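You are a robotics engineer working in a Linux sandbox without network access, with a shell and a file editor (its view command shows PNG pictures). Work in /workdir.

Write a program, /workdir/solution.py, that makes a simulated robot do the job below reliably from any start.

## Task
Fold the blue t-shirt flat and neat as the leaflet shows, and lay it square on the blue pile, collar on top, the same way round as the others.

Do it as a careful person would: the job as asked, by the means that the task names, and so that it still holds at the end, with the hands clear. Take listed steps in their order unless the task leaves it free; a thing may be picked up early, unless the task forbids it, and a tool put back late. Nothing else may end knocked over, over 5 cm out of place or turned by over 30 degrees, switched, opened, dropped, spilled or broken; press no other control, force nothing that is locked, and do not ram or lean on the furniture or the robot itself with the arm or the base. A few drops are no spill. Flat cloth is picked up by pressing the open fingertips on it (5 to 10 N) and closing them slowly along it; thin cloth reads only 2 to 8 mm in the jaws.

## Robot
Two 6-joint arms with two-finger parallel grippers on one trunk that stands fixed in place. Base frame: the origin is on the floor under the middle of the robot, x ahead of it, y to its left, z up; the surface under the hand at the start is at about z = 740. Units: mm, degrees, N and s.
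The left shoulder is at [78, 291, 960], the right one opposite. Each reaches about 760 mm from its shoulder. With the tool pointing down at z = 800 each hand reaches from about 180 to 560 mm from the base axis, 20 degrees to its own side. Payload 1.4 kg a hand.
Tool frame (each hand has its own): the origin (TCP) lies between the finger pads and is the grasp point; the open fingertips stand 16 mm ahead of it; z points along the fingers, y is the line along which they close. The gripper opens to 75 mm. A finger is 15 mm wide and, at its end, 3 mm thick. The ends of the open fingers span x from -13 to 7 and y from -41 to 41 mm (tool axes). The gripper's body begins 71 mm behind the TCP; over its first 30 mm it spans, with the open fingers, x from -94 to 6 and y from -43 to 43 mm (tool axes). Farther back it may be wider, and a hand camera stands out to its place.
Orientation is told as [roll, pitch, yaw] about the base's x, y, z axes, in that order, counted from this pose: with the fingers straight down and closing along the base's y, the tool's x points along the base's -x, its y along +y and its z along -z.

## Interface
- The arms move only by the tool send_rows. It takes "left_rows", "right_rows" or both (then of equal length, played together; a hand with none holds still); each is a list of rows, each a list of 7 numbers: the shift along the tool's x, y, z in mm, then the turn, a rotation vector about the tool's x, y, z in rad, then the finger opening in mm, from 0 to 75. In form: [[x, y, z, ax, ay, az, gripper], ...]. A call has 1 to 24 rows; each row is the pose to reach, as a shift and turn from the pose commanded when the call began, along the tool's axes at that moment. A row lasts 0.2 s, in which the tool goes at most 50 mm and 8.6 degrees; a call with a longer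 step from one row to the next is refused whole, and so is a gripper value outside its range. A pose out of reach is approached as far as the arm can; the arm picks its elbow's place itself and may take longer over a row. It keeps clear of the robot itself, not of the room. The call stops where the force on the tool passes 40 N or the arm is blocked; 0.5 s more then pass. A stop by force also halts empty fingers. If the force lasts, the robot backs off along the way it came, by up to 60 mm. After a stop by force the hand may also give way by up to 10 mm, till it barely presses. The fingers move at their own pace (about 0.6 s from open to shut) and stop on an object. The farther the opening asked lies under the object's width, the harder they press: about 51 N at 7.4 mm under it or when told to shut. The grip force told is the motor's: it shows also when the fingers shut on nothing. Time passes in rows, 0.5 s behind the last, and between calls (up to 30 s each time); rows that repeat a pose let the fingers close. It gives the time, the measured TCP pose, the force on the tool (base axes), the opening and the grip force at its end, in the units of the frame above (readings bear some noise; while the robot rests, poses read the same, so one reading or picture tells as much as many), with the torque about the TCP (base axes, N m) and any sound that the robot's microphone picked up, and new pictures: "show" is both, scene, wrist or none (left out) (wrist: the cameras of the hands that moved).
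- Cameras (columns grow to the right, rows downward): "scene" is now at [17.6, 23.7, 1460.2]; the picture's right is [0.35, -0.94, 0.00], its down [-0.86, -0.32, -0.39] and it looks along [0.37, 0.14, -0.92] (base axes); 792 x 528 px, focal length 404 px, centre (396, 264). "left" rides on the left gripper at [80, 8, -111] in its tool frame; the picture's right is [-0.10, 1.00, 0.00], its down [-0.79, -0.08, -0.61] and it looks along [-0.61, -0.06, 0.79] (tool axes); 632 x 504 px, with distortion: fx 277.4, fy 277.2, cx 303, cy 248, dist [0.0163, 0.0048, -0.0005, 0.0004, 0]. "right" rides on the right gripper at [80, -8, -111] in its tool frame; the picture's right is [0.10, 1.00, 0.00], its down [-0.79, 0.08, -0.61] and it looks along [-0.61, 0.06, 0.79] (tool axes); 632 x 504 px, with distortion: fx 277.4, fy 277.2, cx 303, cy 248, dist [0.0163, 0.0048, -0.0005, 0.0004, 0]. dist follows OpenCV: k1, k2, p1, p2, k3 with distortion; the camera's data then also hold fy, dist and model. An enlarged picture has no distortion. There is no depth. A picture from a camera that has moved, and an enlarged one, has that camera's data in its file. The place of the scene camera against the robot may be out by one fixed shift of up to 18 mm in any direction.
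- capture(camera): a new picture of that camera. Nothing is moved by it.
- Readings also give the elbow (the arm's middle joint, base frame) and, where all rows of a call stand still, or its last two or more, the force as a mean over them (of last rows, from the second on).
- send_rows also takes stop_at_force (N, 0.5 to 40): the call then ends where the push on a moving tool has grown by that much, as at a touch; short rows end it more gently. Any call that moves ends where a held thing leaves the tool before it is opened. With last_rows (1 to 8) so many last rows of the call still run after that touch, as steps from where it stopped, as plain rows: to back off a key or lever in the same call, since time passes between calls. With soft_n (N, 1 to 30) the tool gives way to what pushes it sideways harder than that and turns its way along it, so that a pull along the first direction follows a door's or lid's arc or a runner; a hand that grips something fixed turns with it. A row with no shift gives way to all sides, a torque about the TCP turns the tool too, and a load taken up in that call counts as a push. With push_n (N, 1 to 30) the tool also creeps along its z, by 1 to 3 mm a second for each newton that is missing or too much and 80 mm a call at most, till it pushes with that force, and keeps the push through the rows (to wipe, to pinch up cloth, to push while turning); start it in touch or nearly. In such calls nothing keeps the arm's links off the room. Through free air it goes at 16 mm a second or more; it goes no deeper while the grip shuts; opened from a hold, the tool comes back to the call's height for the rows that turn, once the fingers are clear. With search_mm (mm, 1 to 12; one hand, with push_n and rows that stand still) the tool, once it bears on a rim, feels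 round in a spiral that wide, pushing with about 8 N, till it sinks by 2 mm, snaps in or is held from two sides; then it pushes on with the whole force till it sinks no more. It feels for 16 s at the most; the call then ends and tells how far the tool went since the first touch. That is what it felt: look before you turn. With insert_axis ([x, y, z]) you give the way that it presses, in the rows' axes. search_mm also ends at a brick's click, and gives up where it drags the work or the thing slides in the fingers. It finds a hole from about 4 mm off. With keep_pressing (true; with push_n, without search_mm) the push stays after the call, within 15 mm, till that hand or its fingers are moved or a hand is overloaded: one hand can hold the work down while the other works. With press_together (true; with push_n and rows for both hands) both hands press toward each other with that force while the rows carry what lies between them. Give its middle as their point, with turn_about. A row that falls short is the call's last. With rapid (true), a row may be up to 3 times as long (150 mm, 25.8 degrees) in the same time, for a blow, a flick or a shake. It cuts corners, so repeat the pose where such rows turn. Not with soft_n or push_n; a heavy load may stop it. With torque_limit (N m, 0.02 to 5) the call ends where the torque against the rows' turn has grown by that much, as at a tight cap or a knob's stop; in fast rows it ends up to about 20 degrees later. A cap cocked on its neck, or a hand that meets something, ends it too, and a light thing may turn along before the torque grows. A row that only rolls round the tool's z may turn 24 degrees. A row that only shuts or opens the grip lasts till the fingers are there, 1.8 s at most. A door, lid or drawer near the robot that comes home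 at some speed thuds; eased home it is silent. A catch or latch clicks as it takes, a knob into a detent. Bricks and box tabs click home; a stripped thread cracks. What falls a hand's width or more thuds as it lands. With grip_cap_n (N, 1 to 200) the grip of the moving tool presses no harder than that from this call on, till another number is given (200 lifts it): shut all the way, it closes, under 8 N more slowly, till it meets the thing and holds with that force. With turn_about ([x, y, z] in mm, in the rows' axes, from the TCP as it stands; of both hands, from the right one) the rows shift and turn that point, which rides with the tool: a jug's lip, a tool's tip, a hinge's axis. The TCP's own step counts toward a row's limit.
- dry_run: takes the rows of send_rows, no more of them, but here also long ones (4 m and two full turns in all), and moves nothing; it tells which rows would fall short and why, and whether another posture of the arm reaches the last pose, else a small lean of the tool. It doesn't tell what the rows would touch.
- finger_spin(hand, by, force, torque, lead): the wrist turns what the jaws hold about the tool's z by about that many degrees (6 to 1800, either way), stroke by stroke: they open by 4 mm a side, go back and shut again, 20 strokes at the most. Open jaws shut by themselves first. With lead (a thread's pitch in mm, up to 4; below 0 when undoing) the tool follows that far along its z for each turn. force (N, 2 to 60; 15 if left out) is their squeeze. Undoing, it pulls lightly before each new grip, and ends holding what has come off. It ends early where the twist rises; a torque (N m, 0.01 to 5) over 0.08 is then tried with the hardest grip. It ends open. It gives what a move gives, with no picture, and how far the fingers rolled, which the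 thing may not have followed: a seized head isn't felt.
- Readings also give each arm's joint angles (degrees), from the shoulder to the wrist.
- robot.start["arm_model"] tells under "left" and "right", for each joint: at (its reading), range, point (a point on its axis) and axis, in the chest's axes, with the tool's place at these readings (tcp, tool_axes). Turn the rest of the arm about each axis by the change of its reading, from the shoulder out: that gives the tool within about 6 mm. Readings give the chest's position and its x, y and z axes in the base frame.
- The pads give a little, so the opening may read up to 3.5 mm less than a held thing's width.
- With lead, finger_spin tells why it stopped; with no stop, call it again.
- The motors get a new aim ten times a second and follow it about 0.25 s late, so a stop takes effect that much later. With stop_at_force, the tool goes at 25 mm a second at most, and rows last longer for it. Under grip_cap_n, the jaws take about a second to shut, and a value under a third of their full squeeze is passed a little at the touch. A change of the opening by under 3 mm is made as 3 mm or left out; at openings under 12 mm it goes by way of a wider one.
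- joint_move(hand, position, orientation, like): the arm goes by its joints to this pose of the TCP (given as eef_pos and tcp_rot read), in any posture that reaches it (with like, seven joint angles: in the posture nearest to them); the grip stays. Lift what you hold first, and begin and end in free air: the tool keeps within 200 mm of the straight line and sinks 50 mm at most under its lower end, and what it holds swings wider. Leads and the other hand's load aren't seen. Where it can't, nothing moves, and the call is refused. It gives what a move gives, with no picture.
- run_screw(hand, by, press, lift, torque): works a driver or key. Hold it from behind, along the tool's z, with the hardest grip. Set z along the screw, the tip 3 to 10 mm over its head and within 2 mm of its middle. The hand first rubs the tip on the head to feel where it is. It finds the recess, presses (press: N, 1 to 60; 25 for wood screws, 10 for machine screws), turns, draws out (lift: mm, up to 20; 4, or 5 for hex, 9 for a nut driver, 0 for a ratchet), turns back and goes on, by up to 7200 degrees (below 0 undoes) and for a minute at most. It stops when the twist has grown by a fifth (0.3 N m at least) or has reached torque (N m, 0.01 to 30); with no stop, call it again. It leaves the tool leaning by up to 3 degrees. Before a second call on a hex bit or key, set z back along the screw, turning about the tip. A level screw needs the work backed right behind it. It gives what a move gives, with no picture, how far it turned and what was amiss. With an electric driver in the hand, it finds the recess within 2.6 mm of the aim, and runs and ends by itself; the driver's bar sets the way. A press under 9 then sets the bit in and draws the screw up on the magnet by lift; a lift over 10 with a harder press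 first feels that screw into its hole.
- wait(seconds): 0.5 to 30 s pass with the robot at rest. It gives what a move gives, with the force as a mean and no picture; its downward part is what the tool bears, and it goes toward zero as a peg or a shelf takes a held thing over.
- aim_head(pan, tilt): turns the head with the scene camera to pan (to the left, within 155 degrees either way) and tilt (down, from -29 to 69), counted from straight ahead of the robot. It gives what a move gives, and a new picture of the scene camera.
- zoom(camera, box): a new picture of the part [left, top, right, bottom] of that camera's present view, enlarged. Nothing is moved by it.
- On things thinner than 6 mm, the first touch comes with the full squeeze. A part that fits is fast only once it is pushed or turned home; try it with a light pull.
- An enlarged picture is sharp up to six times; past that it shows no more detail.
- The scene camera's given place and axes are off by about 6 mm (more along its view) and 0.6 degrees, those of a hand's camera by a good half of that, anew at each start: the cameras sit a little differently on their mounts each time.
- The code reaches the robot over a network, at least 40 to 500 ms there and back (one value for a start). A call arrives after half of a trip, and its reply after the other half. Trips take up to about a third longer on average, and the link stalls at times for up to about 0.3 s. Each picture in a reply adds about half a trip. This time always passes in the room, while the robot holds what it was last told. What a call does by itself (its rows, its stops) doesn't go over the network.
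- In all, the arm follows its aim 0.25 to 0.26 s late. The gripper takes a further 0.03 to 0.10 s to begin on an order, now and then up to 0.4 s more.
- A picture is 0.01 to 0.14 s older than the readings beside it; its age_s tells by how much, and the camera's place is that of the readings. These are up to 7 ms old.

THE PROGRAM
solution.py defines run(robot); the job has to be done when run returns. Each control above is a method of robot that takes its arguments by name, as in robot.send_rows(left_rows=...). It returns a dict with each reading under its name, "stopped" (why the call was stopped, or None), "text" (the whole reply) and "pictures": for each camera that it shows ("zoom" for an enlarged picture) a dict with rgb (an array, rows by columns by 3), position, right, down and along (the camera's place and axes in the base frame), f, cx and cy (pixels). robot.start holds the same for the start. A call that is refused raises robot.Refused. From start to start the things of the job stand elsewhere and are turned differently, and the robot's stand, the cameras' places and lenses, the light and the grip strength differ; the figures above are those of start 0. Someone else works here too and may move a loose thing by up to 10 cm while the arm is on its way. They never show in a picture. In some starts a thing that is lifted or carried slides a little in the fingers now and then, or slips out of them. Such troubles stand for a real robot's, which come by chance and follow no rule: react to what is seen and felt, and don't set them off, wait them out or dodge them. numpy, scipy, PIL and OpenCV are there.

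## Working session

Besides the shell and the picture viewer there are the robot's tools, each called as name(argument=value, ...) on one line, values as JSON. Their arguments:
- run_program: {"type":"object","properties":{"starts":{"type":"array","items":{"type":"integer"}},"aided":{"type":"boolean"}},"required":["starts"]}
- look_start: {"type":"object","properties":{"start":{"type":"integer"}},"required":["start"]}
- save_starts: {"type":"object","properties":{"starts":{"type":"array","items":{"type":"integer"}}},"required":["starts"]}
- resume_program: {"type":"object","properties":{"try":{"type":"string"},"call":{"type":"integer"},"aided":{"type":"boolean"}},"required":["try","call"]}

Start 0 reads:
clock: 0.0
left_eef_pos: [297.9, 152.9, 981.9]
left_tcp_rot: [0.0, -0.2, -0.1]
left_force: [0.1, -0.7, -0.1]
left_wrist_torque: [0.0, 0.01, -0.03]
left_finger_gap: 75.0
left_gripper_force: 0.0
left_joint angles: [27.6, 9.8, 0.0, 93.4, 76.6, 90.1, 27.5]
left_elbow: [118.0, 270.1, 1219.9]
right_eef_pos: [308.2, -127.7, 983.2]
right_tcp_rot: [0.3, 0.0, 0.2]
right_force: [-0.9, 0.6, -0.4]
right_wrist_torque: [-0.01, -0.01, -0.01]
right_finger_gap: 75.0
right_gripper_force: 0.0
right_joint angles: [30.4, 14.6, 0.0, 87.3, 78.0, 89.7, 30.2]
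right_elbow: [135.0, -256.2, 1214.9]
chest position: [-0.0, 0.1, 960.0]
chest axes: [[1.0, 0.0004, 0.0], [-0.0004, 1.0, 0.0], [0.0, 0.0, 1.0]]
head pan, tilt: [20.4, 66.8]
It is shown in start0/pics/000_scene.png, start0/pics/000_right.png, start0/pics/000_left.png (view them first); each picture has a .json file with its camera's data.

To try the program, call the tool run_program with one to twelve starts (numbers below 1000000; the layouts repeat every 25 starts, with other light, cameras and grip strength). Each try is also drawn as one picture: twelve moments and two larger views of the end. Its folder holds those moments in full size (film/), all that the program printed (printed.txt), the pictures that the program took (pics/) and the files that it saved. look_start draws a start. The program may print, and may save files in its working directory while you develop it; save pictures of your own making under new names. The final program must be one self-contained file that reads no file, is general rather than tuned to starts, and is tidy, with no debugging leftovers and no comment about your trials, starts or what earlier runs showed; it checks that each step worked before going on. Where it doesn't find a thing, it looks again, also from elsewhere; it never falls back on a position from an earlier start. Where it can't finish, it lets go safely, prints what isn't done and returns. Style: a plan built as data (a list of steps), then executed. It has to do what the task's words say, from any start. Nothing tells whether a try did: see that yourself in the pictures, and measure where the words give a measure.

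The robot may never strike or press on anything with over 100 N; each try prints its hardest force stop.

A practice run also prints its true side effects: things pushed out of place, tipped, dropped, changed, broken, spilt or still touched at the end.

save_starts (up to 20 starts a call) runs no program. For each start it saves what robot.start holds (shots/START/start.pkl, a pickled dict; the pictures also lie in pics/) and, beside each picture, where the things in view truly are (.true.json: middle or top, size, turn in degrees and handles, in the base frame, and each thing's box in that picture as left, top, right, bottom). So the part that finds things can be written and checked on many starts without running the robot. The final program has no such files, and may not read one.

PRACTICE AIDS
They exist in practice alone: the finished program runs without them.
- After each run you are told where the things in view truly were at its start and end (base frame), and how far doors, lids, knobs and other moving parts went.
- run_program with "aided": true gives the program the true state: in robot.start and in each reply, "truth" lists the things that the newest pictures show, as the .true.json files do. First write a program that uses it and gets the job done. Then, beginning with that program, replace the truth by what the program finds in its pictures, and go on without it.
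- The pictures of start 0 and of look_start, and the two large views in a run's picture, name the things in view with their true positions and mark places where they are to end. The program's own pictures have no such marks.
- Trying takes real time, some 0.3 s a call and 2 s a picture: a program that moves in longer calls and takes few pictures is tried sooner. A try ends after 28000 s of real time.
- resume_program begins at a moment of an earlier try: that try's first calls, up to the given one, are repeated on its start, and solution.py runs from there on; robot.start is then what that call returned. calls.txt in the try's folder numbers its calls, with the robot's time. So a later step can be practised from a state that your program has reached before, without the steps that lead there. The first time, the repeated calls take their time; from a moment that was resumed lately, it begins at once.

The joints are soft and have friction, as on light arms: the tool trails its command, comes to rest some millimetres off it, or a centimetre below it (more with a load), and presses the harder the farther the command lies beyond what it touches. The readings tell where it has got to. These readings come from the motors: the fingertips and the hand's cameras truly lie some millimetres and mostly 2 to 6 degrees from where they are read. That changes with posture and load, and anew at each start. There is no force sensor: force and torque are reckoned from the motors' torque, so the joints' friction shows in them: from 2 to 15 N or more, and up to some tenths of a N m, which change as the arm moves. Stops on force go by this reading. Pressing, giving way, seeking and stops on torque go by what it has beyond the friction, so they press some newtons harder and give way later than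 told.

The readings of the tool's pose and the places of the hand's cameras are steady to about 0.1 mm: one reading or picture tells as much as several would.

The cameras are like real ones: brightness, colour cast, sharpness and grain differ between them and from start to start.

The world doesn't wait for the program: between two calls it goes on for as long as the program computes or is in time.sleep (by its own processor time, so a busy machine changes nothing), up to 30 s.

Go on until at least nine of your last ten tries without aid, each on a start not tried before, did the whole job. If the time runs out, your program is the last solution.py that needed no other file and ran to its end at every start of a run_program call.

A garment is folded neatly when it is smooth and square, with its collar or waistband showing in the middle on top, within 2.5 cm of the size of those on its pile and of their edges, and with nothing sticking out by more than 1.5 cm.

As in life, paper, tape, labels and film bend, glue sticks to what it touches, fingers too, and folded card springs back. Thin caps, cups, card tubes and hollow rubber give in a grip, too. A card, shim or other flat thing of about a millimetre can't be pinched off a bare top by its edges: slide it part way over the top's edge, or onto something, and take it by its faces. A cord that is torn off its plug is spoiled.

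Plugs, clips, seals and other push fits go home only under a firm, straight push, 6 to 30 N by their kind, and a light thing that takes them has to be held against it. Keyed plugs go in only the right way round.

```bash
cd /workdir; ls -laR . | head -50; cat start0/pics/*.json; nproc; free -g; python3 -c "import cv2, scipy, numpy; print(cv2.__version__, scipy.__version__, numpy.__version__)"; pip list 2>/dev/null
```

```text
.:
total 16
drwxr-xr-x  4 agent agent 4096 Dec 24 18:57 .
drwxr-xr-x 22 root  root  4096 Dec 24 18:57 ..
drwxr-xr-x  2 agent agent 4096 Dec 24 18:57 pics
drwxr-xr-x  3 agent agent 4096 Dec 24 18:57 start0

./pics:
total 8
drwxr-xr-x 2 agent agent 4096 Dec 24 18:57 .
drwxr-xr-x 4 agent agent 4096 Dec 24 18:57 ..

./start0:
total 12
drwxr-xr-x 3 agent agent 4096 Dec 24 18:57 .
drwxr-xr-x 4 agent agent 4096 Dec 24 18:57 ..
drwxr-xr-x 2 agent agent 4096 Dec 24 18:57 pics

./start0/pics:
total 1428
drwxr-xr-x 2 agent agent   4096 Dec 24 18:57 .
drwxr-xr-x 3 agent agent   4096 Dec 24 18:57 ..
-rw-r--r-- 1 agent agent    273 Jan  1  1970 000_left.json
-rw-r--r-- 1 agent agent 362591 Jan  1  1970 000_left.png
-rw-r--r-- 1 agent agent    273 Jan  1  1970 000_right.json
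-rw-r--r-- 1 agent agent 468594 Jan  1  1970 000_right.png
-rw-r--r-- 1 agent agent    192 Jan  1  1970 000_scene.json
-rw-r--r-- 1 agent agent 603990 Jan  1  1970 000_scene.png
{"position": [216.6, 160.8, 1092.3], "right": [0.1005, 0.995, 0.0012], "down": [0.7839, -0.0798, 0.6157], "along": [0.6127, -0.0609, -0.788], "f": 277.4, "cx": 303.0, "cy": 248.0, "fy": 277.2, "dist": [0.0163, 0.0048, -0.0005, 0.0004, 0], "model": "radial", "age_s": 0.037}{"position": [228.1, -136.6, 1093.4], "right": [-0.0994, 0.9951, 0.0045], "down": [0.7861, 0.0758, 0.6134], "along": [0.61, 0.0645, -0.7897], "f": 277.4, "cx": 303.0, "cy": 248.0, "fy": 277.2, "dist": [0.0163, 0.0048, -0.0005, 0.0004, 0], "model": "radial", "age_s": 0.026}{"position": [17.6, 23.7, 1460.2], "right": [0.3482, -0.9374, 0.0], "down": [-0.8614, -0.32, -0.3945], "along": [0.3698, 0.1373, -0.9189], "f": 404.2, "cx": 396.0, "cy": 264.0, "age_s": 0.028}2
               total        used        free      shared  buff/cache   available
Mem:               3           0           3           0           0           3
Swap:              0           0           0
4.12.0 1.16.1 2.3.5
```

View /workdir/start0/pics/000_scene.png

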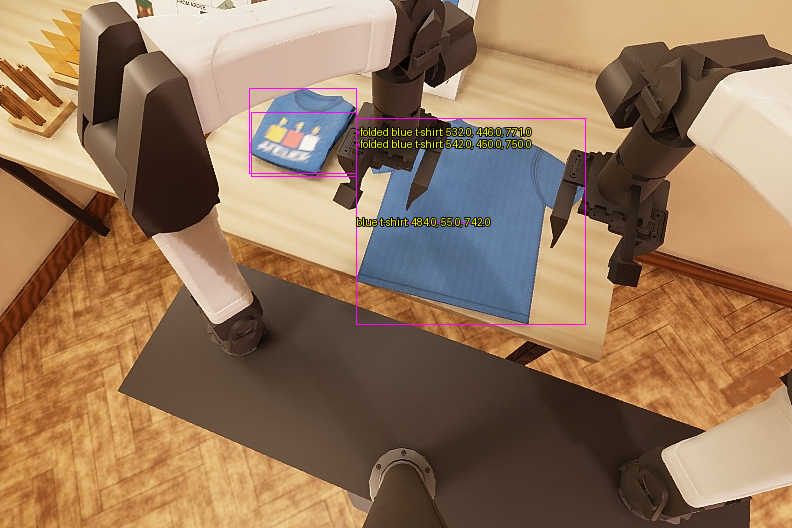

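View /workdir/start0/pics/000_left.png

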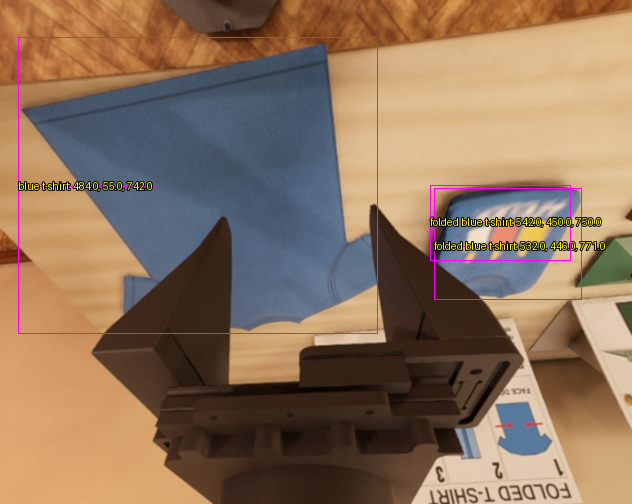

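View /workdir/start0/pics/000_right.png

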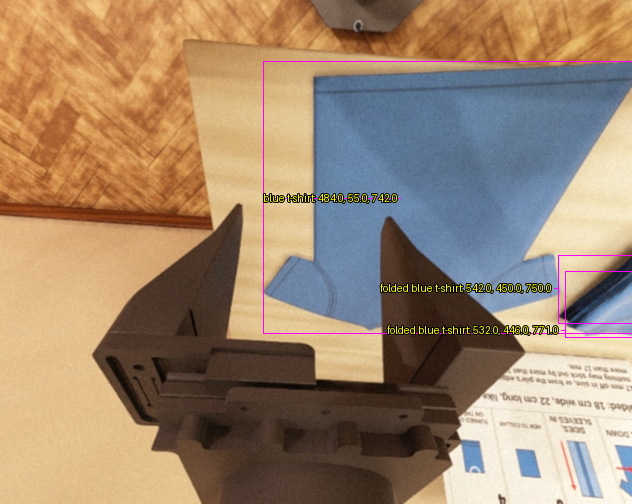

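save_starts(starts=[0,1,2,3,4,5,6,7,8,9,10,11,12,13,14,15,16,17,18,19])

```text
shots/0: start.pkl, pics/000_scene.true.json, pics/000_right.true.json, pics/000_left.true.json
shots/1: start.pkl, pics/000_scene.true.json, pics/000_right.true.json, pics/000_left.true.json
shots/2: start.pkl, pics/000_scene.true.json, pics/000_right.true.json, pics/000_left.true.json
shots/3: start.pkl, pics/000_scene.true.json, pics/000_right.true.json, pics/000_left.true.json
shots/4: start.pkl, pics/000_scene.true.json, pics/000_right.true.json, pics/000_left.true.json
shots/5: start.pkl, pics/000_scene.true.json, pics/000_right.true.json, pics/000_left.true.json
shots/6: start.pkl, pics/000_scene.true.json, pics/000_right.true.json, pics/000_left.true.json
shots/7: start.pkl, pics/000_scene.true.json, pics/000_right.true.json, pics/000_left.true.json
shots/8: start.pkl, pics/000_scene.true.json, pics/000_right.true.json, pics/000_left.true.json
shots/9: start.pkl, pics/000_scene.true.json, pics/000_right.true.json, pics/000_left.true.json
shots/10: start.pkl, pics/000_scene.true.json, pics/000_right.true.json, pics/000_left.true.json
shots/11: start.pkl, pics/000_scene.true.json, pics/000_right.true.json, pics/000_left.true.json
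shots/12: start.pkl, pics/000_scene.true.json, pics/000_right.true.json, pics/000_left.true.json
shots/13: start.pkl, pics/000_scene.true.json, pics/000_right.true.json, pics/000_left.true.json
shots/14: start.pkl, pics/000_scene.true.json, pics/000_right.true.json, pics/000_left.true.json
shots/15: start.pkl, pics/000_scene.true.json, pics/000_right.true.json, pics/000_left.true.json
shots/16: start.pkl, pics/000_scene.true.json, pics/000_right.true.json, pics/000_left.true.json
shots/17: start.pkl, pics/000_scene.true.json, pics/000_right.true.json, pics/000_left.true.json
shots/18: start.pkl, pics/000_scene.true.json, pics/000_right.true.json, pics/000_left.true.json
shots/19: start.pkl, pics/000_scene.true.json, pics/000_right.true.json, pics/000_left.true.json
```

look_start(start=1)

```text
clock: 0.0
left_eef_pos: [257.8, 89.6, 1015.7]
left_tcp_rot: [0.4, 0.3, -0.1]
left_force: [-0.3, -0.2, 0.6]
left_wrist_torque: [-0.01, -0.02, -0.03]
left_finger_gap: 75.0
left_gripper_force: 0.0
left_joint angles: [41.1, 11.6, 0.0, 83.7, 85.1, 90.1, 41.0]
left_elbow: [115.2, 251.9, 1219.1]
right_eef_pos: [259.7, -83.3, 1011.3]
right_tcp_rot: [0.2, 0.0, 0.2]
right_force: [0.1, 0.2, 0.0]
right_wrist_torque: [-0.01, 0.0, 0.0]
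right_finger_gap: 75.0
right_gripper_force: 0.1
right_joint angles: [41.6, 12.2, 0.0, 84.0, 83.7, 89.8, 41.4]
right_elbow: [117.1, -250.0, 1218.1]
chest position: [-0.0, 0.1, 959.9]
chest axes: [[1.0, 0.0004, 0.0], [-0.0004, 1.0, 0.0], [0.0, 0.0, 1.0]]
head pan, tilt: [-6.7, 67.9]
pictures: runs/002_start1/pics/000_scene.png, runs/002_start1/pics/000_right.png, runs/002_start1/pics/000_left.png
```

save_starts(starts=[20,21,22,23,24])

```text
shots/20: start.pkl, pics/000_scene.true.json, pics/000_right.true.json, pics/000_left.true.json
shots/21: start.pkl, pics/000_scene.true.json, pics/000_right.true.json, pics/000_left.true.json
shots/22: start.pkl, pics/000_scene.true.json, pics/000_right.true.json, pics/000_left.true.json
shots/23: start.pkl, pics/000_scene.true.json, pics/000_right.true.json, pics/000_left.true.json
shots/24: start.pkl, pics/000_scene.true.json, pics/000_right.true.json, pics/000_left.true.json
```

```bash
cd /workdir; ls shots/0 shots/0/pics; cat shots/0/pics/000_scene.true.json; python3 -c "
import pickle
d=pickle.load(open('shots/0/start.pkl','rb'))
for k,v in d.items():
    if k=='pictures':
        for c,p in v.items(): print(c,{a:(b if a!='rgb' else b.shape) for a,b in p.items()})
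    else: print(k,':',v)
"
```

```text
shots/0:
pics
start.pkl

shots/0/pics:
000_left.json
000_left.png
000_left.true.json
000_right.json
000_right.png
000_right.true.json
000_scene.json
000_scene.png
000_scene.true.json
{"time_s": 0.0, "things": [{"name": "blue t-shirt", "centre": [484.0, 55.0, 742.0], "corners": [[238.0, 199.0, 741.0], [269.0, -133.0, 742.0], [622.0, -186.0, 743.0], [575.0, 317.0, 743.0]], "top_z": 748.0, "own_corners": [[269.0, -133.0, 742.0], [238.0, 199.0, 741.0], [575.0, 317.0, 743.0], [622.0, -186.0, 743.0]], "lies_open": 1.0, "neck": [686.0, 74.0, 742.0], "box": [356, 118, 585, 324]}, {"name": "folded blue t-shirt", "centre": [532.0, 446.0, 771.0], "size": [189.0, 229.0, 21.0], "yaw": -89.0, "tilt": 0, "foot_top_z": [761.0, 782.0], "box": [249, 88, 356, 173]}, {"name": "folded blue t-shirt", "centre": [542.0, 450.0, 750.0], "size": [189.0, 229.0, 21.0], "yaw": -92.0, "tilt": 0, "foot_top_z": [738.0, 762.0], "box": [251, 112, 356, 176]}]}stopped : None
text : clock: 0.0
left_eef_pos: [297.9, 152.9, 981.9]
left_tcp_rot: [0.0, -0.2, -0.1]
left_force: [0.1, -0.7, -0.1]
left_wrist_torque: [0.0, 0.01, -0.03]
left_finger_gap: 75.0
left_gripper_force: 0.0
left_joint angles: [27.6, 9.8, 0.0, 93.4, 76.6, 90.1, 27.5]
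left_elbow: [118.0, 270.1, 1219.9]
right_eef_pos: [308.2, -127.7, 983.2]
right_tcp_rot: [0.3, 0.0, 0.2]
right_force: [-0.9, 0.6, -0.4]
right_wrist_torque: [-0.01, -0.01, -0.01]
right_finger_gap: 75.0
right_gripper_force: 0.0
right_joint angles: [30.4, 14.6, 0.0, 87.3, 78.0, 89.7, 30.2]
right_elbow: [135.0, -256.2, 1214.9]
chest position: [-0.0, 0.1, 960.0]
chest axes: [[1.0, 0.0004, 0.0], [-0.0004, 1.0, 0.0], [0.0, 0.0, 1.0]]
head pan, tilt: [20.4, 66.8]
clock : 0.0
left_eef_pos : [297.9, 152.9, 981.9]
left_tcp_rot : [0.0, -0.2, -0.1]
left_force : [0.1, -0.7, -0.1]
left_wrist_torque : [0.0, 0.01, -0.03]
left_finger_gap : 75.0
left_gripper_force : 0.0
left_joint angles : [27.6, 9.8, 0.0, 93.4, 76.6, 90.1, 27.5]
left_elbow : [118.0, 270.1, 1219.9]
right_eef_pos : [308.2, -127.7, 983.2]
right_tcp_rot : [0.3, 0.0, 0.2]
right_force : [-0.9, 0.6, -0.4]
right_wrist_torque : [-0.01, -0.01, -0.01]
right_finger_gap : 75.0
right_gripper_force : 0.0
right_joint angles : [30.4, 14.6, 0.0, 87.3, 78.0, 89.7, 30.2]
right_elbow : [135.0, -256.2, 1214.9]
chest position : [-0.0, 0.1, 960.0]
chest axes : [[1.0, 0.0004, 0.0], [-0.0004, 1.0, 0.0], [0.0, 0.0, 1.0]]
head pan, tilt : [20.4, 66.8]
scene {'position': array([  17.6,   23.7, 1460.2]), 'right': array([ 0.3482, -0.9374,  0.    ]), 'down': array([-0.8614, -0.32  , -0.3945]), 'along': array([ 0.3698,  0.1373, -0.9189]), 'f': 404.2, 'cx': 396.0, 'cy': 264.0, 'age_s': 0.028, 'rgb': (528, 792, 3)}
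right {'position': array([ 228.1, -136.6, 1093.4]), 'right': array([-0.0994,  0.9951,  0.0045]), 'down': array([0.7861, 0.0758, 0.6134]), 'along': array([ 0.61  ,  0.0645, -0.7897]), 'f': 277.4, 'cx': 303.0, 'cy': 248.0, 'fy': 277.2, 'dist': array([ 0.0163,  0.0048, -0.0005,  0.0004,  0.    ]), 'model': 'radial', 'age_s': 0.026, 'rgb': (504, 632, 3)}
left {'position': array([ 216.6,  160.8, 1092.3]), 'right': array([0.1005, 0.995 , 0.0012]), 'down': array([ 0.7839, -0.0798,  0.6157]), 'along': array([ 0.6127, -0.0609, -0.788 ]), 'f': 277.4, 'cx': 303.0, 'cy': 248.0, 'fy': 277.2, 'dist': array([ 0.0163,  0.0048, -0.0005,  0.0004,  0.    ]), 'model': 'radial', 'age_s': 0.037, 'rgb': (504, 632, 3)}
arm_model : {'left': {'at': [27.64, 9.83, 0.0, 93.42, 76.63, 90.12, 27.52], 'range': [[-148.0, 173.0], [-88.0, 118.0], [0.0, 0.0], [2.0, 175.0], [-88.0, 88.0], [2.0, 178.0], [-118.0, 118.0]], 'point': [[60.0, 300.0, -40.9], [77.7, 290.7, 0.0], [77.7, 290.7, 0.0], [117.6, 269.8, 260.1], [341.1, 152.8, 262.4], [376.2, 134.4, 188.5], [341.3, 152.8, 153.1]], 'axis': [[0.0, 0.0, -1.0], [0.4638, 0.8859, 0.0], [0.0, 0.0, 0.0], [0.4638, 0.8859, 0.0], [0.4638, 0.8859, 0.0], [0.8859, -0.4638, 0.0022], [-0.0029, -0.0008, 1.0]], 'slides': [False, False, False, False, False, False, False], 'tcp': [297.7, 153.0, 22.0], 'tool_axes': [[-1.0, 0.002, -0.0029], [0.002, 1.0, 0.0008], [0.0029, 0.0008, -1.0]]}, 'right': {'at': [30.42, 14.62, 0.0, 87.31, 77.97, 89.74, 30.24], 'range': [[-148.0, 173.0], [-88.0, 118.0], [0.0, 0.0], [2.0, 175.0], [-88.0, 88.0], [2.0, 178.0], [-118.0, 118.0]], 'point': [[60.0, -300.0, -40.9], [77.2, -289.9, 0.0], [77.2, -289.9, 0.0], [134.7, -256.1, 255.5], [352.1, -128.5, 263.5], [386.3, -108.4, 189.6], [352.2, -128.2, 154.2]], 'axis': [[0.0, 0.0, 1.0], [-0.5063, 0.8623,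 0.0], [0.0, 0.0, 0.0], [-0.5063, 0.8623, 0.0], [-0.5063, 0.8623, 0.0], [-0.8623, -0.5063, -0.0019], [-0.0006, 0.0048, -1.0]], 'slides': [False, False, False, False, False, False, False], 'tcp': [308.1, -127.7, 23.3], 'tool_axes': [[-1.0, -0.0031, 0.0006], [-0.0031, 1.0, 0.0048], [-0.0006, 0.0048, -1.0]]}}
```

View /workdir/runs/002_start1/pics/000_scene.png

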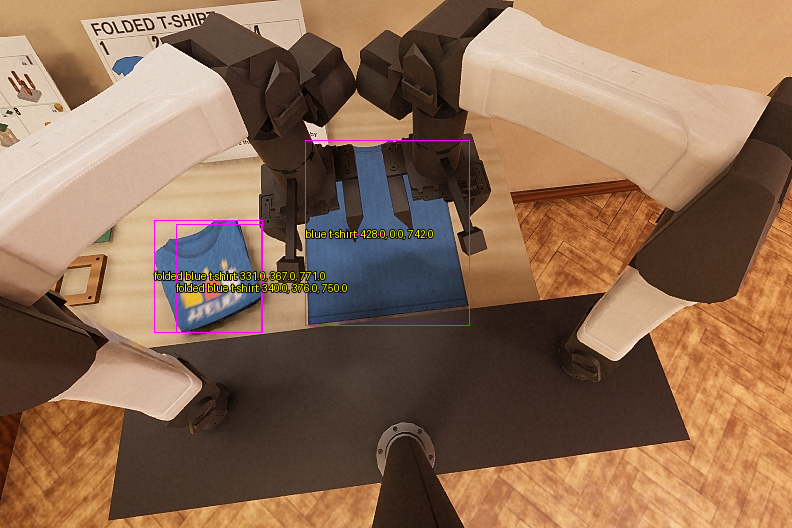

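```bash
cd /workdir; cat > tab.py <<'E'
import json,numpy as np,pickle
for s in range(25):
    seen={}
    for c in ['scene','left','right']:
        for i,t in enumerate(json.load(open(f'shots/{s}/pics/000_{c}.true.json'))['things']):
            seen[(t['name'],tuple(t['centre']))]=t
    d=pickle.load(open(f'shots/{s}/start.pkl','rb'))
    print('==',s,d['head pan, tilt'],d['pictures']['scene']['position'],d['pictures']['scene']['f'],d['arm_model']['left']['point'][0],d['chest position'])
    for t in seen.values():
        if 'own_corners' in t:
            oc=np.array(t['own_corners']); h=(oc[0]+oc[1])/2; n=np.array(t['neck'])
            print('  ',t['name'],t['centre'],'hem',h,'neck',n,'hemw %.0f len %.0f span %.0f ang %.1f'%(np.linalg.norm(oc[0]-oc[1]),np.linalg.norm(h-n),np.linalg.norm(oc[2]-oc[3]),np.degrees(np.arctan2(*(n-h)[1::-1]))))
        else: print('  ',t['name'],t['centre'],t.get('size'),t.get('yaw'),t.get('foot_top_z'))
E
python3 tab.py
python3 - <<'E'
from PIL import Image
import numpy as np
for k in range(3):
    W=Image.new('RGB',(528*3,352*3))
    for i in range(9):
        s=k*9+i
        if s<25: W.paste(Image.open(f'/workdir/shots/{s}/pics/000_scene.png').resize((528,352)),(528*(i%3),352*(i//3)))
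    W.save(f'/workdir/pics/m{k}.png')
E
```

```text
== 0 [20.4, 66.8] [  17.6   23.7 1460.2] 404.2 [60.0, 300.0, -40.9] [-0.0, 0.1, 960.0]
   blue t-shirt [484.0, 55.0, 742.0] hem [253.5  33.  741.5] neck [686.  74. 742.] hemw 333 len 434 span 505 ang 5.4
   folded blue t-shirt [532.0, 446.0, 771.0] [189.0, 229.0, 21.0] -89.0 [761.0, 782.0]
   folded blue t-shirt [542.0, 450.0, 750.0] [189.0, 229.0, 21.0] -92.0 [738.0, 762.0]
== 1 [-6.7, 67.9] [  19.6   -7.7 1458.9] 354.4 [60.0, 300.0, -40.9] [-0.0, 0.1, 959.9]
   blue t-shirt [428.0, 0.0, 742.0] hem [1.965e+02 5.000e-01 7.420e+02] neck [631.   0. 742.] hemw 333 len 435 span 505 ang -0.1
   folded blue t-shirt [331.0, 367.0, 771.0] [189.0, 229.0, 21.0] -70.0 [761.0, 782.0]
   folded blue t-shirt [340.0, 376.0, 750.0] [189.0, 229.0, 21.0] -72.0 [738.0, 762.0]
== 2 [7.5, 60.5] [  31.2   10.1 1468.2] 325.2 [60.0, 300.0, -40.9] [-0.0, -0.1, 960.1]
   blue t-shirt [406.0, 14.0, 742.0] hem [174.5  13.5 742. ] neck [609.  15. 742.] hemw 333 len 435 span 505 ang 0.2
   folded blue t-shirt [356.0, 450.0, 771.0] [189.0, 229.0, 21.0] -111.0 [761.0, 782.0]
   folded blue t-shirt [366.0, 453.0, 750.0] [189.0, 229.0, 21.0] -114.0 [738.0, 762.0]
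== 3 [-5.8, 63.5] [  26.8   -7.4 1464.2] 358.9 [60.0, 300.0, -40.9] [-0.1, 0.1, 960.0]
   blue t-shirt [428.0, 0.0, 742.0] hem [1.965e+02 5.000e-01 7.420e+02] neck [631.   0. 742.] hemw 333 len 435 span 505 ang -0.1
   folded blue t-shirt [373.0, 442.0, 771.0] [189.0, 229.0, 21.0] -115.0 [761.0, 782.0]
   folded blue t-shirt [382.0, 447.0, 750.0] [189.0, 229.0, 21.0] -117.0 [738.0, 762.0]
== 4 [-25.0, 65.6] [  17.3  -29.4 1461.6] 373.1 [60.0, 300.0, -40.9] [-0.2, -0.0, 960.1]
   blue t-shirt [447.0, -140.0, 742.0] hem [ 216.  -137.5  742. ] neck [ 650. -143.  742.] hemw 333 len 434 span 505 ang -0.7
   folded blue t-shirt [464.0, 295.0, 771.0] [189.0, 229.0, 21.0] -117.0 [761.0, 782.0]
   folded blue t-shirt [473.0, 299.0, 750.0] [189.0, 229.0, 21.0] -120.0 [738.0, 762.0]
== 5 [-11.7, 66.1] [  21.5  -14.  1460.9] 346.7 [60.0, 300.0, -40.9] [0.1, -0.0, 960.0]
   blue t-shirt [450.0, -70.0, 742.0] hem [219.  -78.5 742. ] neck [653. -62. 742.] hemw 333 len 434 span 505 ang 2.2
   folded blue t-shirt [427.0, 356.0, 771.0] [189.0, 229.0, 21.0] -106.0 [761.0, 782.0]
   folded blue t-shirt [436.0, 356.0, 750.0] [189.0, 229.0, 21.0] -108.0 [738.0, 762.0]
== 6 [4.8, 64.6] [  25.1    6.  1462.9] 355.3 [60.0, 300.0, -40.9] [-0.0, 0.2, 959.9]
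   blue t-shirt [409.0, -27.0, 742.0] hem [177.5 -23.5 742. ] neck [612. -30. 742.] hemw 333 len 435 span 505 ang -0.9
   folded blue t-shirt [387.0, 432.0, 771.0] [189.0, 229.0, 21.0] -80.0 [761.0, 782.0]
   folded blue t-shirt [398.0, 444.0, 750.0] [189.0, 229.0, 21.0] -83.0 [738.0, 762.0]
== 7 [-0.6, 64.0] [ 2.6300e+01 -8.0000e-01  1.4636e+03] 338.6 [60.0, 300.0, -40.9] [-0.1, -0.0, 960.1]
   blue t-shirt [401.0, 57.0, 742.0] hem [169.5  61.5 742. ] neck [604.  53. 742.] hemw 333 len 435 span 505 ang -1.1
   folded blue t-shirt [353.0, 452.0, 771.0] [189.0, 229.0, 21.0] -89.0 [761.0, 782.0]
   folded blue t-shirt [363.0, 455.0, 750.0] [189.0, 229.0, 21.0] -92.0 [738.0, 762.0]
== 8 [9.8, 62.2] [  28.2   12.8 1466. ] 376.9 [60.0, 300.0, -40.9] [0.0, -0.1, 959.8]
   blue t-shirt [528.0, 50.0, 742.0] hem [297.   49.5 742. ] neck [731.  50. 742.] hemw 333 len 434 span 504 ang 0.1
== 9 [-12.1, 66.8] [  20.4  -14.2 1460.2] 405.0 [60.0, 300.0, -40.9] [0.1, 0.0, 960.0]
   blue t-shirt [409.0, -26.0, 742.0] hem [177.5 -25.5 742. ] neck [612. -26. 742.] hemw 333 len 435 span 504 ang -0.1
   folded blue t-shirt [427.0, 434.0, 771.0] [189.0, 229.0, 21.0] -67.0 [761.0, 782.0]
   folded blue t-shirt [435.0, 441.0, 750.0] [189.0, 229.0, 21.0] -70.0 [738.0, 762.0]
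== 10 [-15.6, 65.1] [  21.9  -19.  1462.2] 358.5 [60.0, 300.0, -40.9] [-0.0, 0.1, 960.0]
   blue t-shirt [431.0, -143.0, 742.0] hem [ 200.  -157.   741.5] neck [ 633. -130.  742.] hemw 333 len 434 span 504 ang 3.6
   folded blue t-shirt [385.0, 347.0, 771.0] [189.0, 229.0, 21.0] -103.0 [761.0, 782.0]
   folded blue t-shirt [395.0, 346.0, 750.0] [189.0, 229.0, 21.0] -106.0 [738.0, 762.0]
== 11 [-13.6, 62.6] [  26.4  -17.5 1465.4] 313.8 [60.0, 300.0, -40.9] [-0.1, 0.1, 959.9]
   blue t-shirt [428.0, 0.0, 742.0] hem [1.965e+02 5.000e-01 7.420e+02] neck [631.   0. 742.] hemw 333 len 435 span 505 ang -0.1
   folded blue t-shirt [345.0, 402.0, 771.0] [189.0, 229.0, 21.0] -78.0 [761.0, 782.0]
   folded blue t-shirt [355.0, 414.0, 750.0] [189.0, 229.0, 21.0] -80.0 [738.0, 762.0]
   leaflet [725.0, 355.0, 873.0] [420.0, 193.0, 265.0] -90.0 [740.0, 1005.0]
== 12 [21.1, 64.3] [  21.    25.9 1463.2] 312.5 [60.0, 300.0, -40.9] [-0.1, -0.0, 960.0]
   blue t-shirt [528.0, 100.0, 742.0] hem [296.5 100.5 742. ] neck [731. 100. 742.] hemw 333 len 435 span 505 ang -0.1
   folded blue t-shirt [468.0, 488.0, 771.0] [189.0, 229.0, 21.0] -60.0 [761.0, 782.0]
   folded blue t-shirt [474.0, 493.0, 750.0] [189.0, 229.0, 21.0] -63.0 [738.0, 762.0]
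== 13 [13.5, 68.9] [  16.6   15.  1457.8] 343.8 [60.0, 300.0, -40.9] [-0.1, -0.1, 960.1]
   blue t-shirt [408.0, 23.0, 742.0] hem [176.5  24.5 742. ] neck [611.  22. 742.] hemw 333 len 435 span 504 ang -0.3
   folded blue t-shirt [374.0, 436.0, 771.0] [189.0, 229.0, 21.0] -101.0 [761.0, 782.0]
   folded blue t-shirt [383.0, 434.0, 750.0] [189.0, 229.0, 21.0] -103.0 [738.0, 762.0]
== 14 [13.2, 61.6] [  28.1   17.5 1466.8] 372.7 [60.0, 300.0, -40.9] [-0.1, 0.1, 960.0]
   blue t-shirt [528.0, 100.0, 742.0] hem [296.5 100.5 742. ] neck [731. 100. 742.] hemw 333 len 435 span 505 ang -0.1
   folded blue t-shirt [423.0, 475.0, 771.0] [189.0, 229.0, 21.0] -90.0 [761.0, 782.0]
   folded blue t-shirt [433.0, 477.0, 750.0] [189.0, 229.0, 21.0] -93.0 [738.0, 762.0]
== 15 [-19.0, 64.4] [  21.9  -23.3 1463.1] 361.7 [60.0, 300.0, -40.9] [-0.1, 0.1, 960.2]
   blue t-shirt [456.0, -60.0, 742.0] hem [225.  -54.5 742. ] neck [659. -65. 742.] hemw 333 len 434 span 503 ang -1.4
   folded blue t-shirt [470.0, 322.0, 771.0] [189.0, 229.0, 21.0] -74.0 [761.0, 782.0]
   folded blue t-shirt [480.0, 334.0, 750.0] [189.0, 229.0, 21.0] -76.0 [738.0, 762.0]
== 16 [-10.2, 65.8] [  22.5  -12.3 1461.5] 391.4 [60.0, 300.0, -40.9] [0.0, -0.2, 959.9]
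   blue t-shirt [428.0, 0.0, 742.0] hem [ 1.97e+02 -5.00e-01  7.42e+02] neck [631.   0. 742.] hemw 333 len 434 span 504 ang 0.1
   folded blue t-shirt [400.0, 425.0, 771.0] [189.0, 229.0, 21.0] -108.0 [761.0, 782.0]
   folded blue t-shirt [410.0, 427.0, 750.0] [189.0, 229.0, 21.0] -111.0 [738.0, 762.0]
== 17 [-4.1, 68.8] [  18.4   -4.6 1457.9] 297.6 [60.0, 300.0, -40.9] [0.0, 0.3, 960.1]
   blue t-shirt [497.0, 55.0, 742.0] hem [266.   63.5 742. ] neck [700.  47. 742.] hemw 333 len 434 span 505 ang -2.2
   folded blue t-shirt [397.0, 413.0, 771.0] [189.0, 229.0, 21.0] -96.0 [761.0, 782.0]
   folded blue t-shirt [407.0, 410.0, 750.0] [189.0, 229.0, 21.0] -99.0 [738.0, 762.0]
== 18 [11.8, 66.9] [  20.3   13.9 1460.2] 407.5 [60.0, 300.0, -40.9] [0.1, 0.1, 959.9]
   blue t-shirt [431.0, 52.0, 742.0] hem [199.5  46.5 742. ] neck [634.  58. 742.] hemw 333 len 435 span 505 ang 1.5
   folded blue t-shirt [376.0, 472.0, 771.0] [189.0, 229.0, 21.0] -107.0 [761.0, 782.0]
   folded blue t-shirt [386.0, 474.0, 750.0] [189.0, 229.0, 21.0] -110.0 [738.0, 762.0]
== 19 [-9.7, 68.8] [  17.6  -10.9 1457.9] 312.5 [60.0, 300.0, -40.9] [0.1, 0.1, 960.0]
   blue t-shirt [410.0, -55.0, 742.0] hem [178.5 -51.5 742. ] neck [613. -58. 742.] hemw 333 len 435 span 504 ang -0.9
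   folded blue t-shirt [327.0, 365.0, 771.0] [189.0, 229.0, 21.0] -113.0 [761.0, 782.0]
   folded blue t-shirt [336.0, 370.0, 750.0] [189.0, 229.0, 21.0] -116.0 [738.0, 762.0]
== 20 [-2.2, 60.8] [  31.3   -3.  1467.8] 328.8 [60.0, 300.0, -40.9] [0.1, 0.0, 960.0]
   blue t-shirt [412.0, -56.0, 742.0] hem [180.5 -54.5 742. ] neck [615. -58. 742.] hemw 333 len 435 span 504 ang -0.5
   folded blue t-shirt [367.0, 316.0, 771.0] [189.0, 229.0, 21.0] -78.0 [761.0, 782.0]
   folded blue t-shirt [378.0, 328.0, 750.0] [189.0, 229.0, 21.0] -81.0 [738.0, 762.0]
== 21 [-3.9, 67.3] [  20.8   -4.6 1459.6] 371.8 [60.0, 300.0, -40.9] [0.0, -0.0, 959.9]
   blue t-shirt [428.0, 0.0, 742.0] hem [ 1.97e+02 -5.00e-01  7.42e+02] neck [631.   0. 742.] hemw 333 len 434 span 504 ang 0.1
   folded blue t-shirt [407.0, 397.0, 771.0] [189.0, 229.0, 21.0] -100.0 [761.0, 782.0]
   folded blue t-shirt [416.0, 395.0, 750.0] [189.0, 229.0, 21.0] -102.0 [738.0, 762.0]
   leaflet [718.0, 356.0, 873.0] [420.0, 193.0, 265.0] -89.0 [740.0, 1005.0]
== 22 [-2.3, 62.4] [  28.9   -3.1 1465.7] 405.6 [60.0, 300.0, -40.9] [-0.1, 0.2, 960.1]
   blue t-shirt [478.0, 50.0, 742.0] hem [247.   49.5 742. ] neck [681.  50. 742.] hemw 333 len 434 span 504 ang 0.1
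   folded blue t-shirt [467.0, 448.0, 771.0] [189.0, 229.0, 21.0] -66.0 [761.0, 782.0]
   folded blue t-shirt [474.0, 454.0, 750.0] [189.0, 229.0, 21.0] -68.0 [738.0, 762.0]
== 23 [12.1, 67.6] [  19.1   13.9 1459.3] 303.2 [60.0, 300.0, -40.9] [0.1, 0.0, 960.0]
   blue t-shirt [404.0, 54.0, 742.0] hem [172.5  48.5 742. ] neck [607.  59. 742.] hemw 333 len 435 span 504 ang 1.4
   folded blue t-shirt [348.0, 474.0, 771.0] [189.0, 229.0, 21.0] -80.0 [761.0, 782.0]
   folded blue t-shirt [359.0, 486.0, 750.0] [189.0, 229.0, 21.0] -83.0 [738.0, 762.0]
   leaflet [716.0, 412.0, 873.0] [420.0, 193.0, 265.0] -92.0 [740.0, 1005.0]
== 24 [29.1, 69.4] [   9.5   30.8 1457.2] 310.8 [60.0, 300.0, -40.9] [-0.1, -0.0, 960.2]
   blue t-shirt [453.0, 112.0, 742.0] hem [222.  119.5 742. ] neck [656. 105. 742.] hemw 333 len 434 span 504 ang -1.9
   folded blue t-shirt [407.0, 493.0, 771.0] [189.0, 229.0, 21.0] -71.0 [761.0, 782.0]
   folded blue t-shirt [416.0, 503.0, 750.0] [189.0, 229.0, 21.0] -74.0 [738.0, 762.0]
```

View /workdir/pics/m0.png

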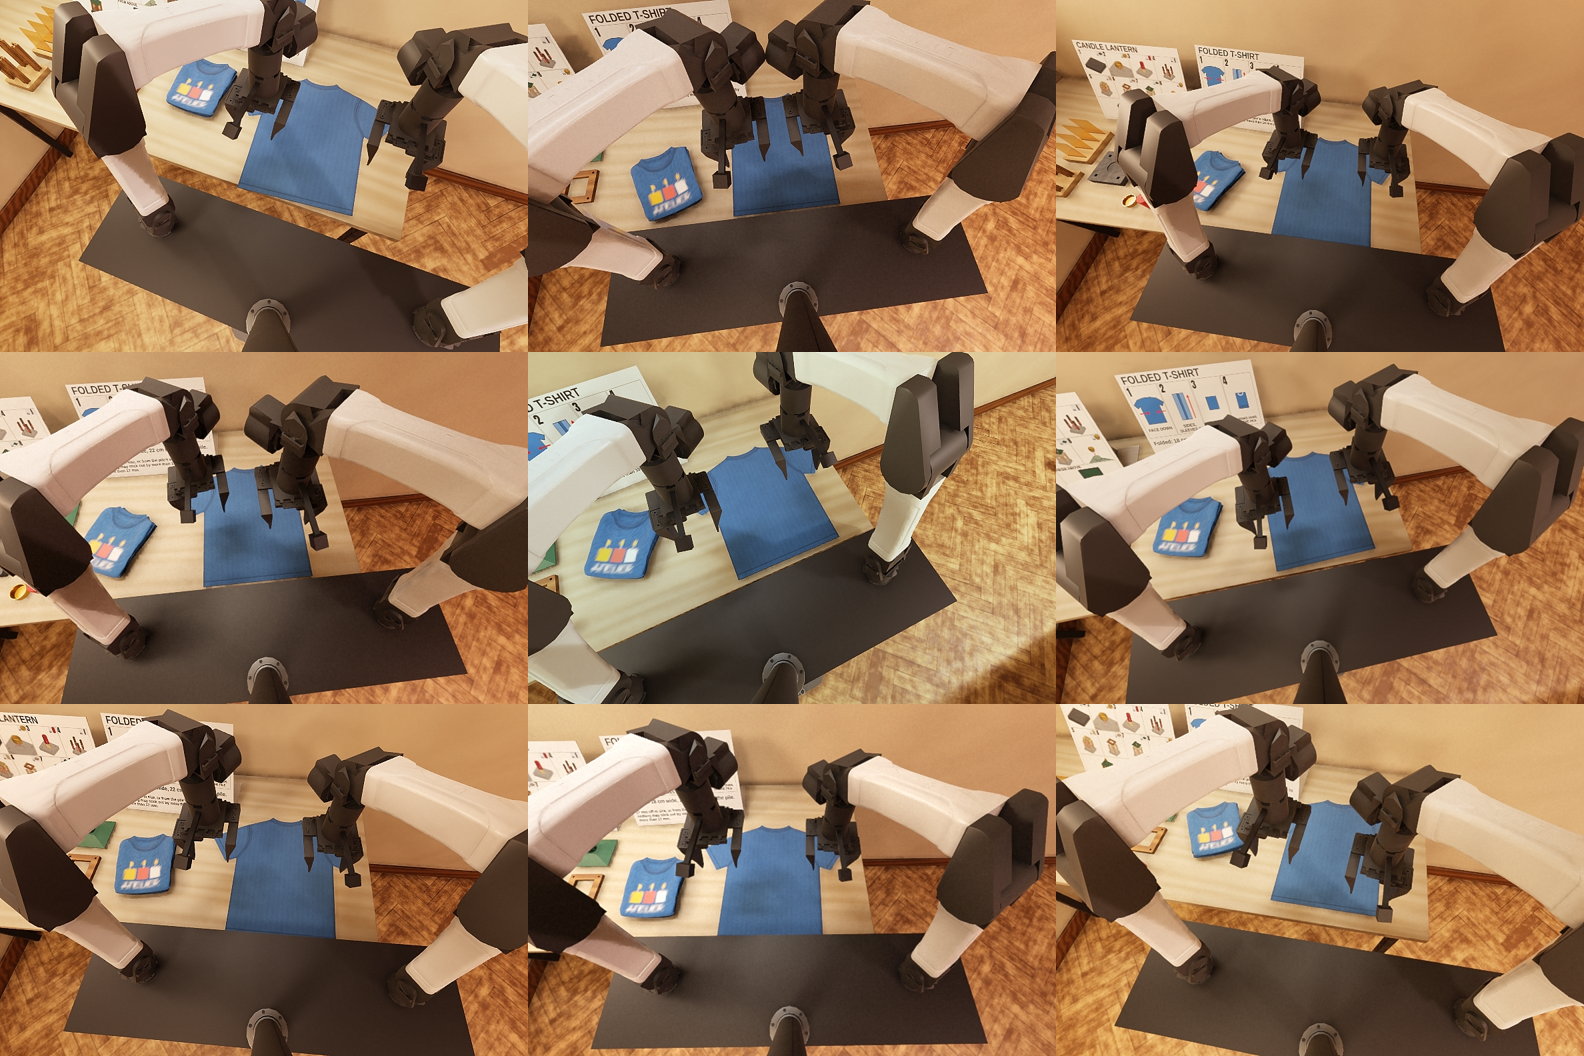

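```bash
cd /workdir; cat > solution.py <<'E'
import numpy as np
from scipy.spatial.transform import Rotation as Ro
def run(robot):
    n=8
    r=robot.send_rows(left_rows=[[100*(i+1)/n,330*(i+1)/n,-50*(i+1)/n,0,0,0,75] for i in range(n)],right_rows=[[50*(i+1)/n,-300*(i+1)/n,-50*(i+1)/n,0,0,0,75] for i in range(n)],show='both')
    print(r['text']); print(r.keys())
    r=robot.aim_head(pan=20,tilt=42)
    print(r['text'])
    r=robot.zoom(camera='scene',box=[250,130,500,330])
    print(r['text'])
    r=robot.aim_head(pan=10,tilt=60)
    r=robot.zoom(camera='scene',box=[150,100,600,400])
    r=robot.dry_run(left_rows=[[-600,0,0,0,0,0,75]])
    print(r)
E
```

```text
(no output)
```

run_program(starts=[5], aided=true)

```text
start 5: the program ran to its end; ended at 9 s after 6 calls; force stops 0; side effects: none; picture: runs/004_start5/film.png
truly, at the start (base frame, mm): blue t-shirt middle [450.0, -70.0, 742.0], its own corners (two of the hem, then the upper outer ends) [[225.0, -245.0, 742.0], [213.0, 88.0, 742.0], [556.0, 187.0, 743.0], [574.0, -318.0, 743.0]], the middle of its top edge [653.0, -62.0, 742.0], 100% lying open; folded blue t-shirt middle [427.0, 356.0, 771.0], turned -106.0 degrees; folded blue t-shirt middle [436.0, 356.0, 750.0], turned -108.0 degrees
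truly, at the end (base frame, mm): blue t-shirt middle [450.0, -70.0, 742.0], its own corners (two of the hem, then the upper outer ends) [[225.0, -245.0, 742.0], [213.0, 88.0, 742.0], [556.0, 187.0, 743.0], [574.0, -318.0, 743.0]], the middle of its top edge [653.0, -62.0, 742.0], 100% lying open; red pillar candle middle [287.0, 570.0, 771.0], turned 90.0 degrees; folded blue t-shirt middle [427.0, 356.0, 771.0], turned -106.0 degrees; folded blue t-shirt middle [436.0, 356.0, 750.0], turned -108.0 degrees; candle socket middle [287.0, 655.0, 748.0], turned 90.0 degrees; top frame middle [402.0, 610.0, 746.0], turned -90.0 degrees
ght_joint angles', 'right_elbow', 'right hand out of reach, approached as far as the arm can', "left joints allow a turn about the tool's z of", "right joints allow a turn about the tool's z of", 'chest position', 'chest axes', 'head pan, tilt', 'truth', 'pictures'])
clock: 4.8
left_eef_pos: [168.8, 385.1, 1002.1]
left_tcp_rot: [0.3, -0.1, -0.1]
left_force: [1.0, -0.7, 0.0]
left_wrist_torque: [0.02, 0.05, -0.02]
left_finger_gap: 74.9
left_gripper_force: 0.1
left_joint angles: [-28.9, -21.3, 0.0, 116.7, 84.3, 90.2, -29.0]
left_elbow: [-6.0, 263.0, 1206.0]
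right_eef_pos: [243.6, -435.0, 1034.4]
right_tcp_rot: [-0.2, 0.1, 0.0]
right_force: [0.2, -1.4, 0.7]
right_wrist_torque: [-0.04, -0.01, -0.02]
right_finger_gap: 74.9
right_gripper_force: 0.1
right_joint angles: [-30.5, -0.5, 0.0, 92.7, 87.8, 90.2, -30.5]
right_elbow: [74.9, -308.9, 1224.1]
chest position: [0.1, -0.0, 960.0]
chest axes: [[1.0, 0.0, 0.0], [0.0, 1.0, 0.0], [0.0, 0.0, 1.0]]
head pan, tilt: [20.0, 42.1]
2.64 times; it has an f, cx and cy of its own
{'stopped': None, 'text': 'left hand would fall short: row 1 (row 1: joint 4 at its end (1 is at the shoulder); short by 361.0 mm and 0.0 degrees; no clear posture reaches the last pose from here)', 'left hand would fall short': 'row 1 (row 1: joint 4 at its end (1 is at the shoulder); short by 361.0 mm and 0.0 degrees; no clear posture reaches the last pose from here)', 'truth': [{'name': 'blue t-shirt', 'centre': [450.0, -70.0, 742.0], 'corners': [[213.0, 88.0, 742.0], [225.0, -245.0, 742.0], [574.0, -318.0, 743.0], [556.0, 187.0, 743.0]], 'top_z': 749.0, 'own_corners': [[225.0, -245.0, 742.0], [213.0, 88.0, 742.0], [556.0, 187.0, 743.0], [574.0, -318.0, 743.0]], 'lies_open': 1.0, 'neck': [653.0, -62.0, 742.0]}, {'name': 'red pillar candle', 'centre': [287.0, 570.0, 771.0], 'size': [39.0, 39.0, 62.0], 'yaw': 90.0, 'tilt': 0, 'foot_top_z': [740.0, 802.0]}, {'name': 'folded blue t-shirt', 'centre': [427.0, 356.0, 771.0], 'size': [189.0, 229.0, 21.0], 'yaw': -106.0, 'tilt': 0, 'foot_top_z': [761.0, 782.0]}, {'name': 'folded blue t-shirt', 'centre': [436.0, 356.0, 750.0], 'size': [189.0, 229.0, 21.0], 'yaw': -108.0, 'tilt': 0, 'foot_top_z': [738.0, 762.0]}, {'name': 'candle socket', 'centre': [287.0, 655.0, 748.0], 'size': [46.0, 46.0, 16.0], 'yaw': 90.0, 'tilt': 0, 'foot_top_z': [740.0, 756.0]}, {'name': 'top frame',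 'centre': [402.0, 610.0, 746.0], 'size': [110.0, 110.0, 12.0], 'yaw': -90.0, 'tilt': 0, 'foot_top_z': [740.0, 752.0]}], 'pictures': {}}
```

```bash
cd /workdir; ls -R runs/004_start5; cat runs/004_start5/printed.txt | head -40; cat runs/004_start5/calls.txt
```

```text
runs/004_start5:
calls.txt
film
film.png
pics
printed.txt
solution.py

runs/004_start5/film:
00_0s.png
01_0s.png
02_2s.png
03_2s.png
04_2s.png
05_5s.png
06_5s.png
07_7s.png
08_7s.png
09_7s.png
10_9s.png
11_9s.png

runs/004_start5/pics:
000_left.json
000_left.png
000_right.json
000_right.png
000_scene.json
000_scene.png
001_left.json
001_left.png
001_right.json
001_right.png
001_scene.json
001_scene.png
002_scene.json
002_scene.png
003_zoom.json
003_zoom.png
004_scene.json
004_scene.png
005_zoom.json
005_zoom.png
clock: 2.4
left_eef_pos: [169.8, 384.8, 1001.2]
left_tcp_rot: [0.4, -0.2, -0.2]
left_force: [-0.6, 0.5, 0.0]
left_wrist_torque: [0.04, 0.0, 0.02]
left_finger_gap: 74.9
left_gripper_force: 0.0
left_joint angles: [-28.7, -21.2, 0.0, 116.9, 84.0, 90.2, -28.9]
left_elbow: [-6.0, 264.0, 1206.1]
right_eef_pos: [243.6, -435.1, 1034.4]
right_tcp_rot: [-0.2, 0.1, 0.0]
right_force: [-0.4, -0.3, -0.2]
right_wrist_torque: [-0.02, 0.0, -0.02]
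right_finger_gap: 74.9
right_gripper_force: 0.1
right_joint angles: [-30.5, -0.5, 0.0, 92.7, 87.8, 90.3, -30.5]
right_elbow: [74.9, -308.9, 1224.1]
right hand out of reach, approached as far as the arm can: row 8 (row 8: joint 4 at its end (1 is at the shoulder); short by 39.0 mm and 0.0 degrees)
left joints allow a turn about the tool's z of: [60.0, -130.0]
right joints allow a turn about the tool's z of: [120.0, -50.0]
chest position: [0.1, -0.0, 960.0]
chest axes: [[1.0, 0.0, 0.0], [0.0, 1.0, 0.0], [0.0, 0.0, 1.0]]
head pan, tilt: [-11.7, 66.1]
dict_keys(['stopped', 'text', 'clock', 'left_eef_pos', 'left_tcp_rot', 'left_force', 'left_wrist_torque', 'left_finger_gap', 'left_gripper_force', 'left_joint angles', 'left_elbow', 'right_eef_pos', 'right_tcp_rot', 'right_force', 'right_wrist_torque', 'right_finger_gap', 'right_gripper_force', 'right_joint angles', 'right_elbow', 'right hand out of reach, approached as far as the arm can', "left joints allow a turn about the tool's z of", "right joints allow a turn about the tool's z of", 'chest position', 'chest axes', 'head pan, tilt', 'truth', 'pictures'])
clock: 4.8
left_eef_pos: [168.8, 385.1, 1002.1]
left_tcp_rot: [0.3, -0.1, -0.1]
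left_force: [1.0, -0.7, 0.0]
left_wrist_torque: [0.02, 0.05, -0.02]
left_finger_gap: 74.9
left_gripper_force: 0.1
left_joint angles: [-28.9, -21.3, 0.0, 116.7, 84.3, 90.2, -29.0]
left_elbow: [-6.0, 263.0, 1206.0]
right_eef_pos: [243.6, -435.0, 1034.4]
right_tcp_rot: [-0.2, 0.1, 0.0]
right_force: [0.2, -1.4, 0.7]
right_wrist_torque: [-0.04, -0.01, -0.02]
right_finger_gap: 74.9
right_gripper_force: 0.1
right_joint angles: [-30.5, -0.5, 0.0, 92.7, 87.8, 90.2, -30.5]
1 2.4 s send_rows
2 4.8 s aim_head
3 5.4 s zoom
4 7.3 s aim_head
5 8.0 s zoom
6 8.7 s dry_run
```

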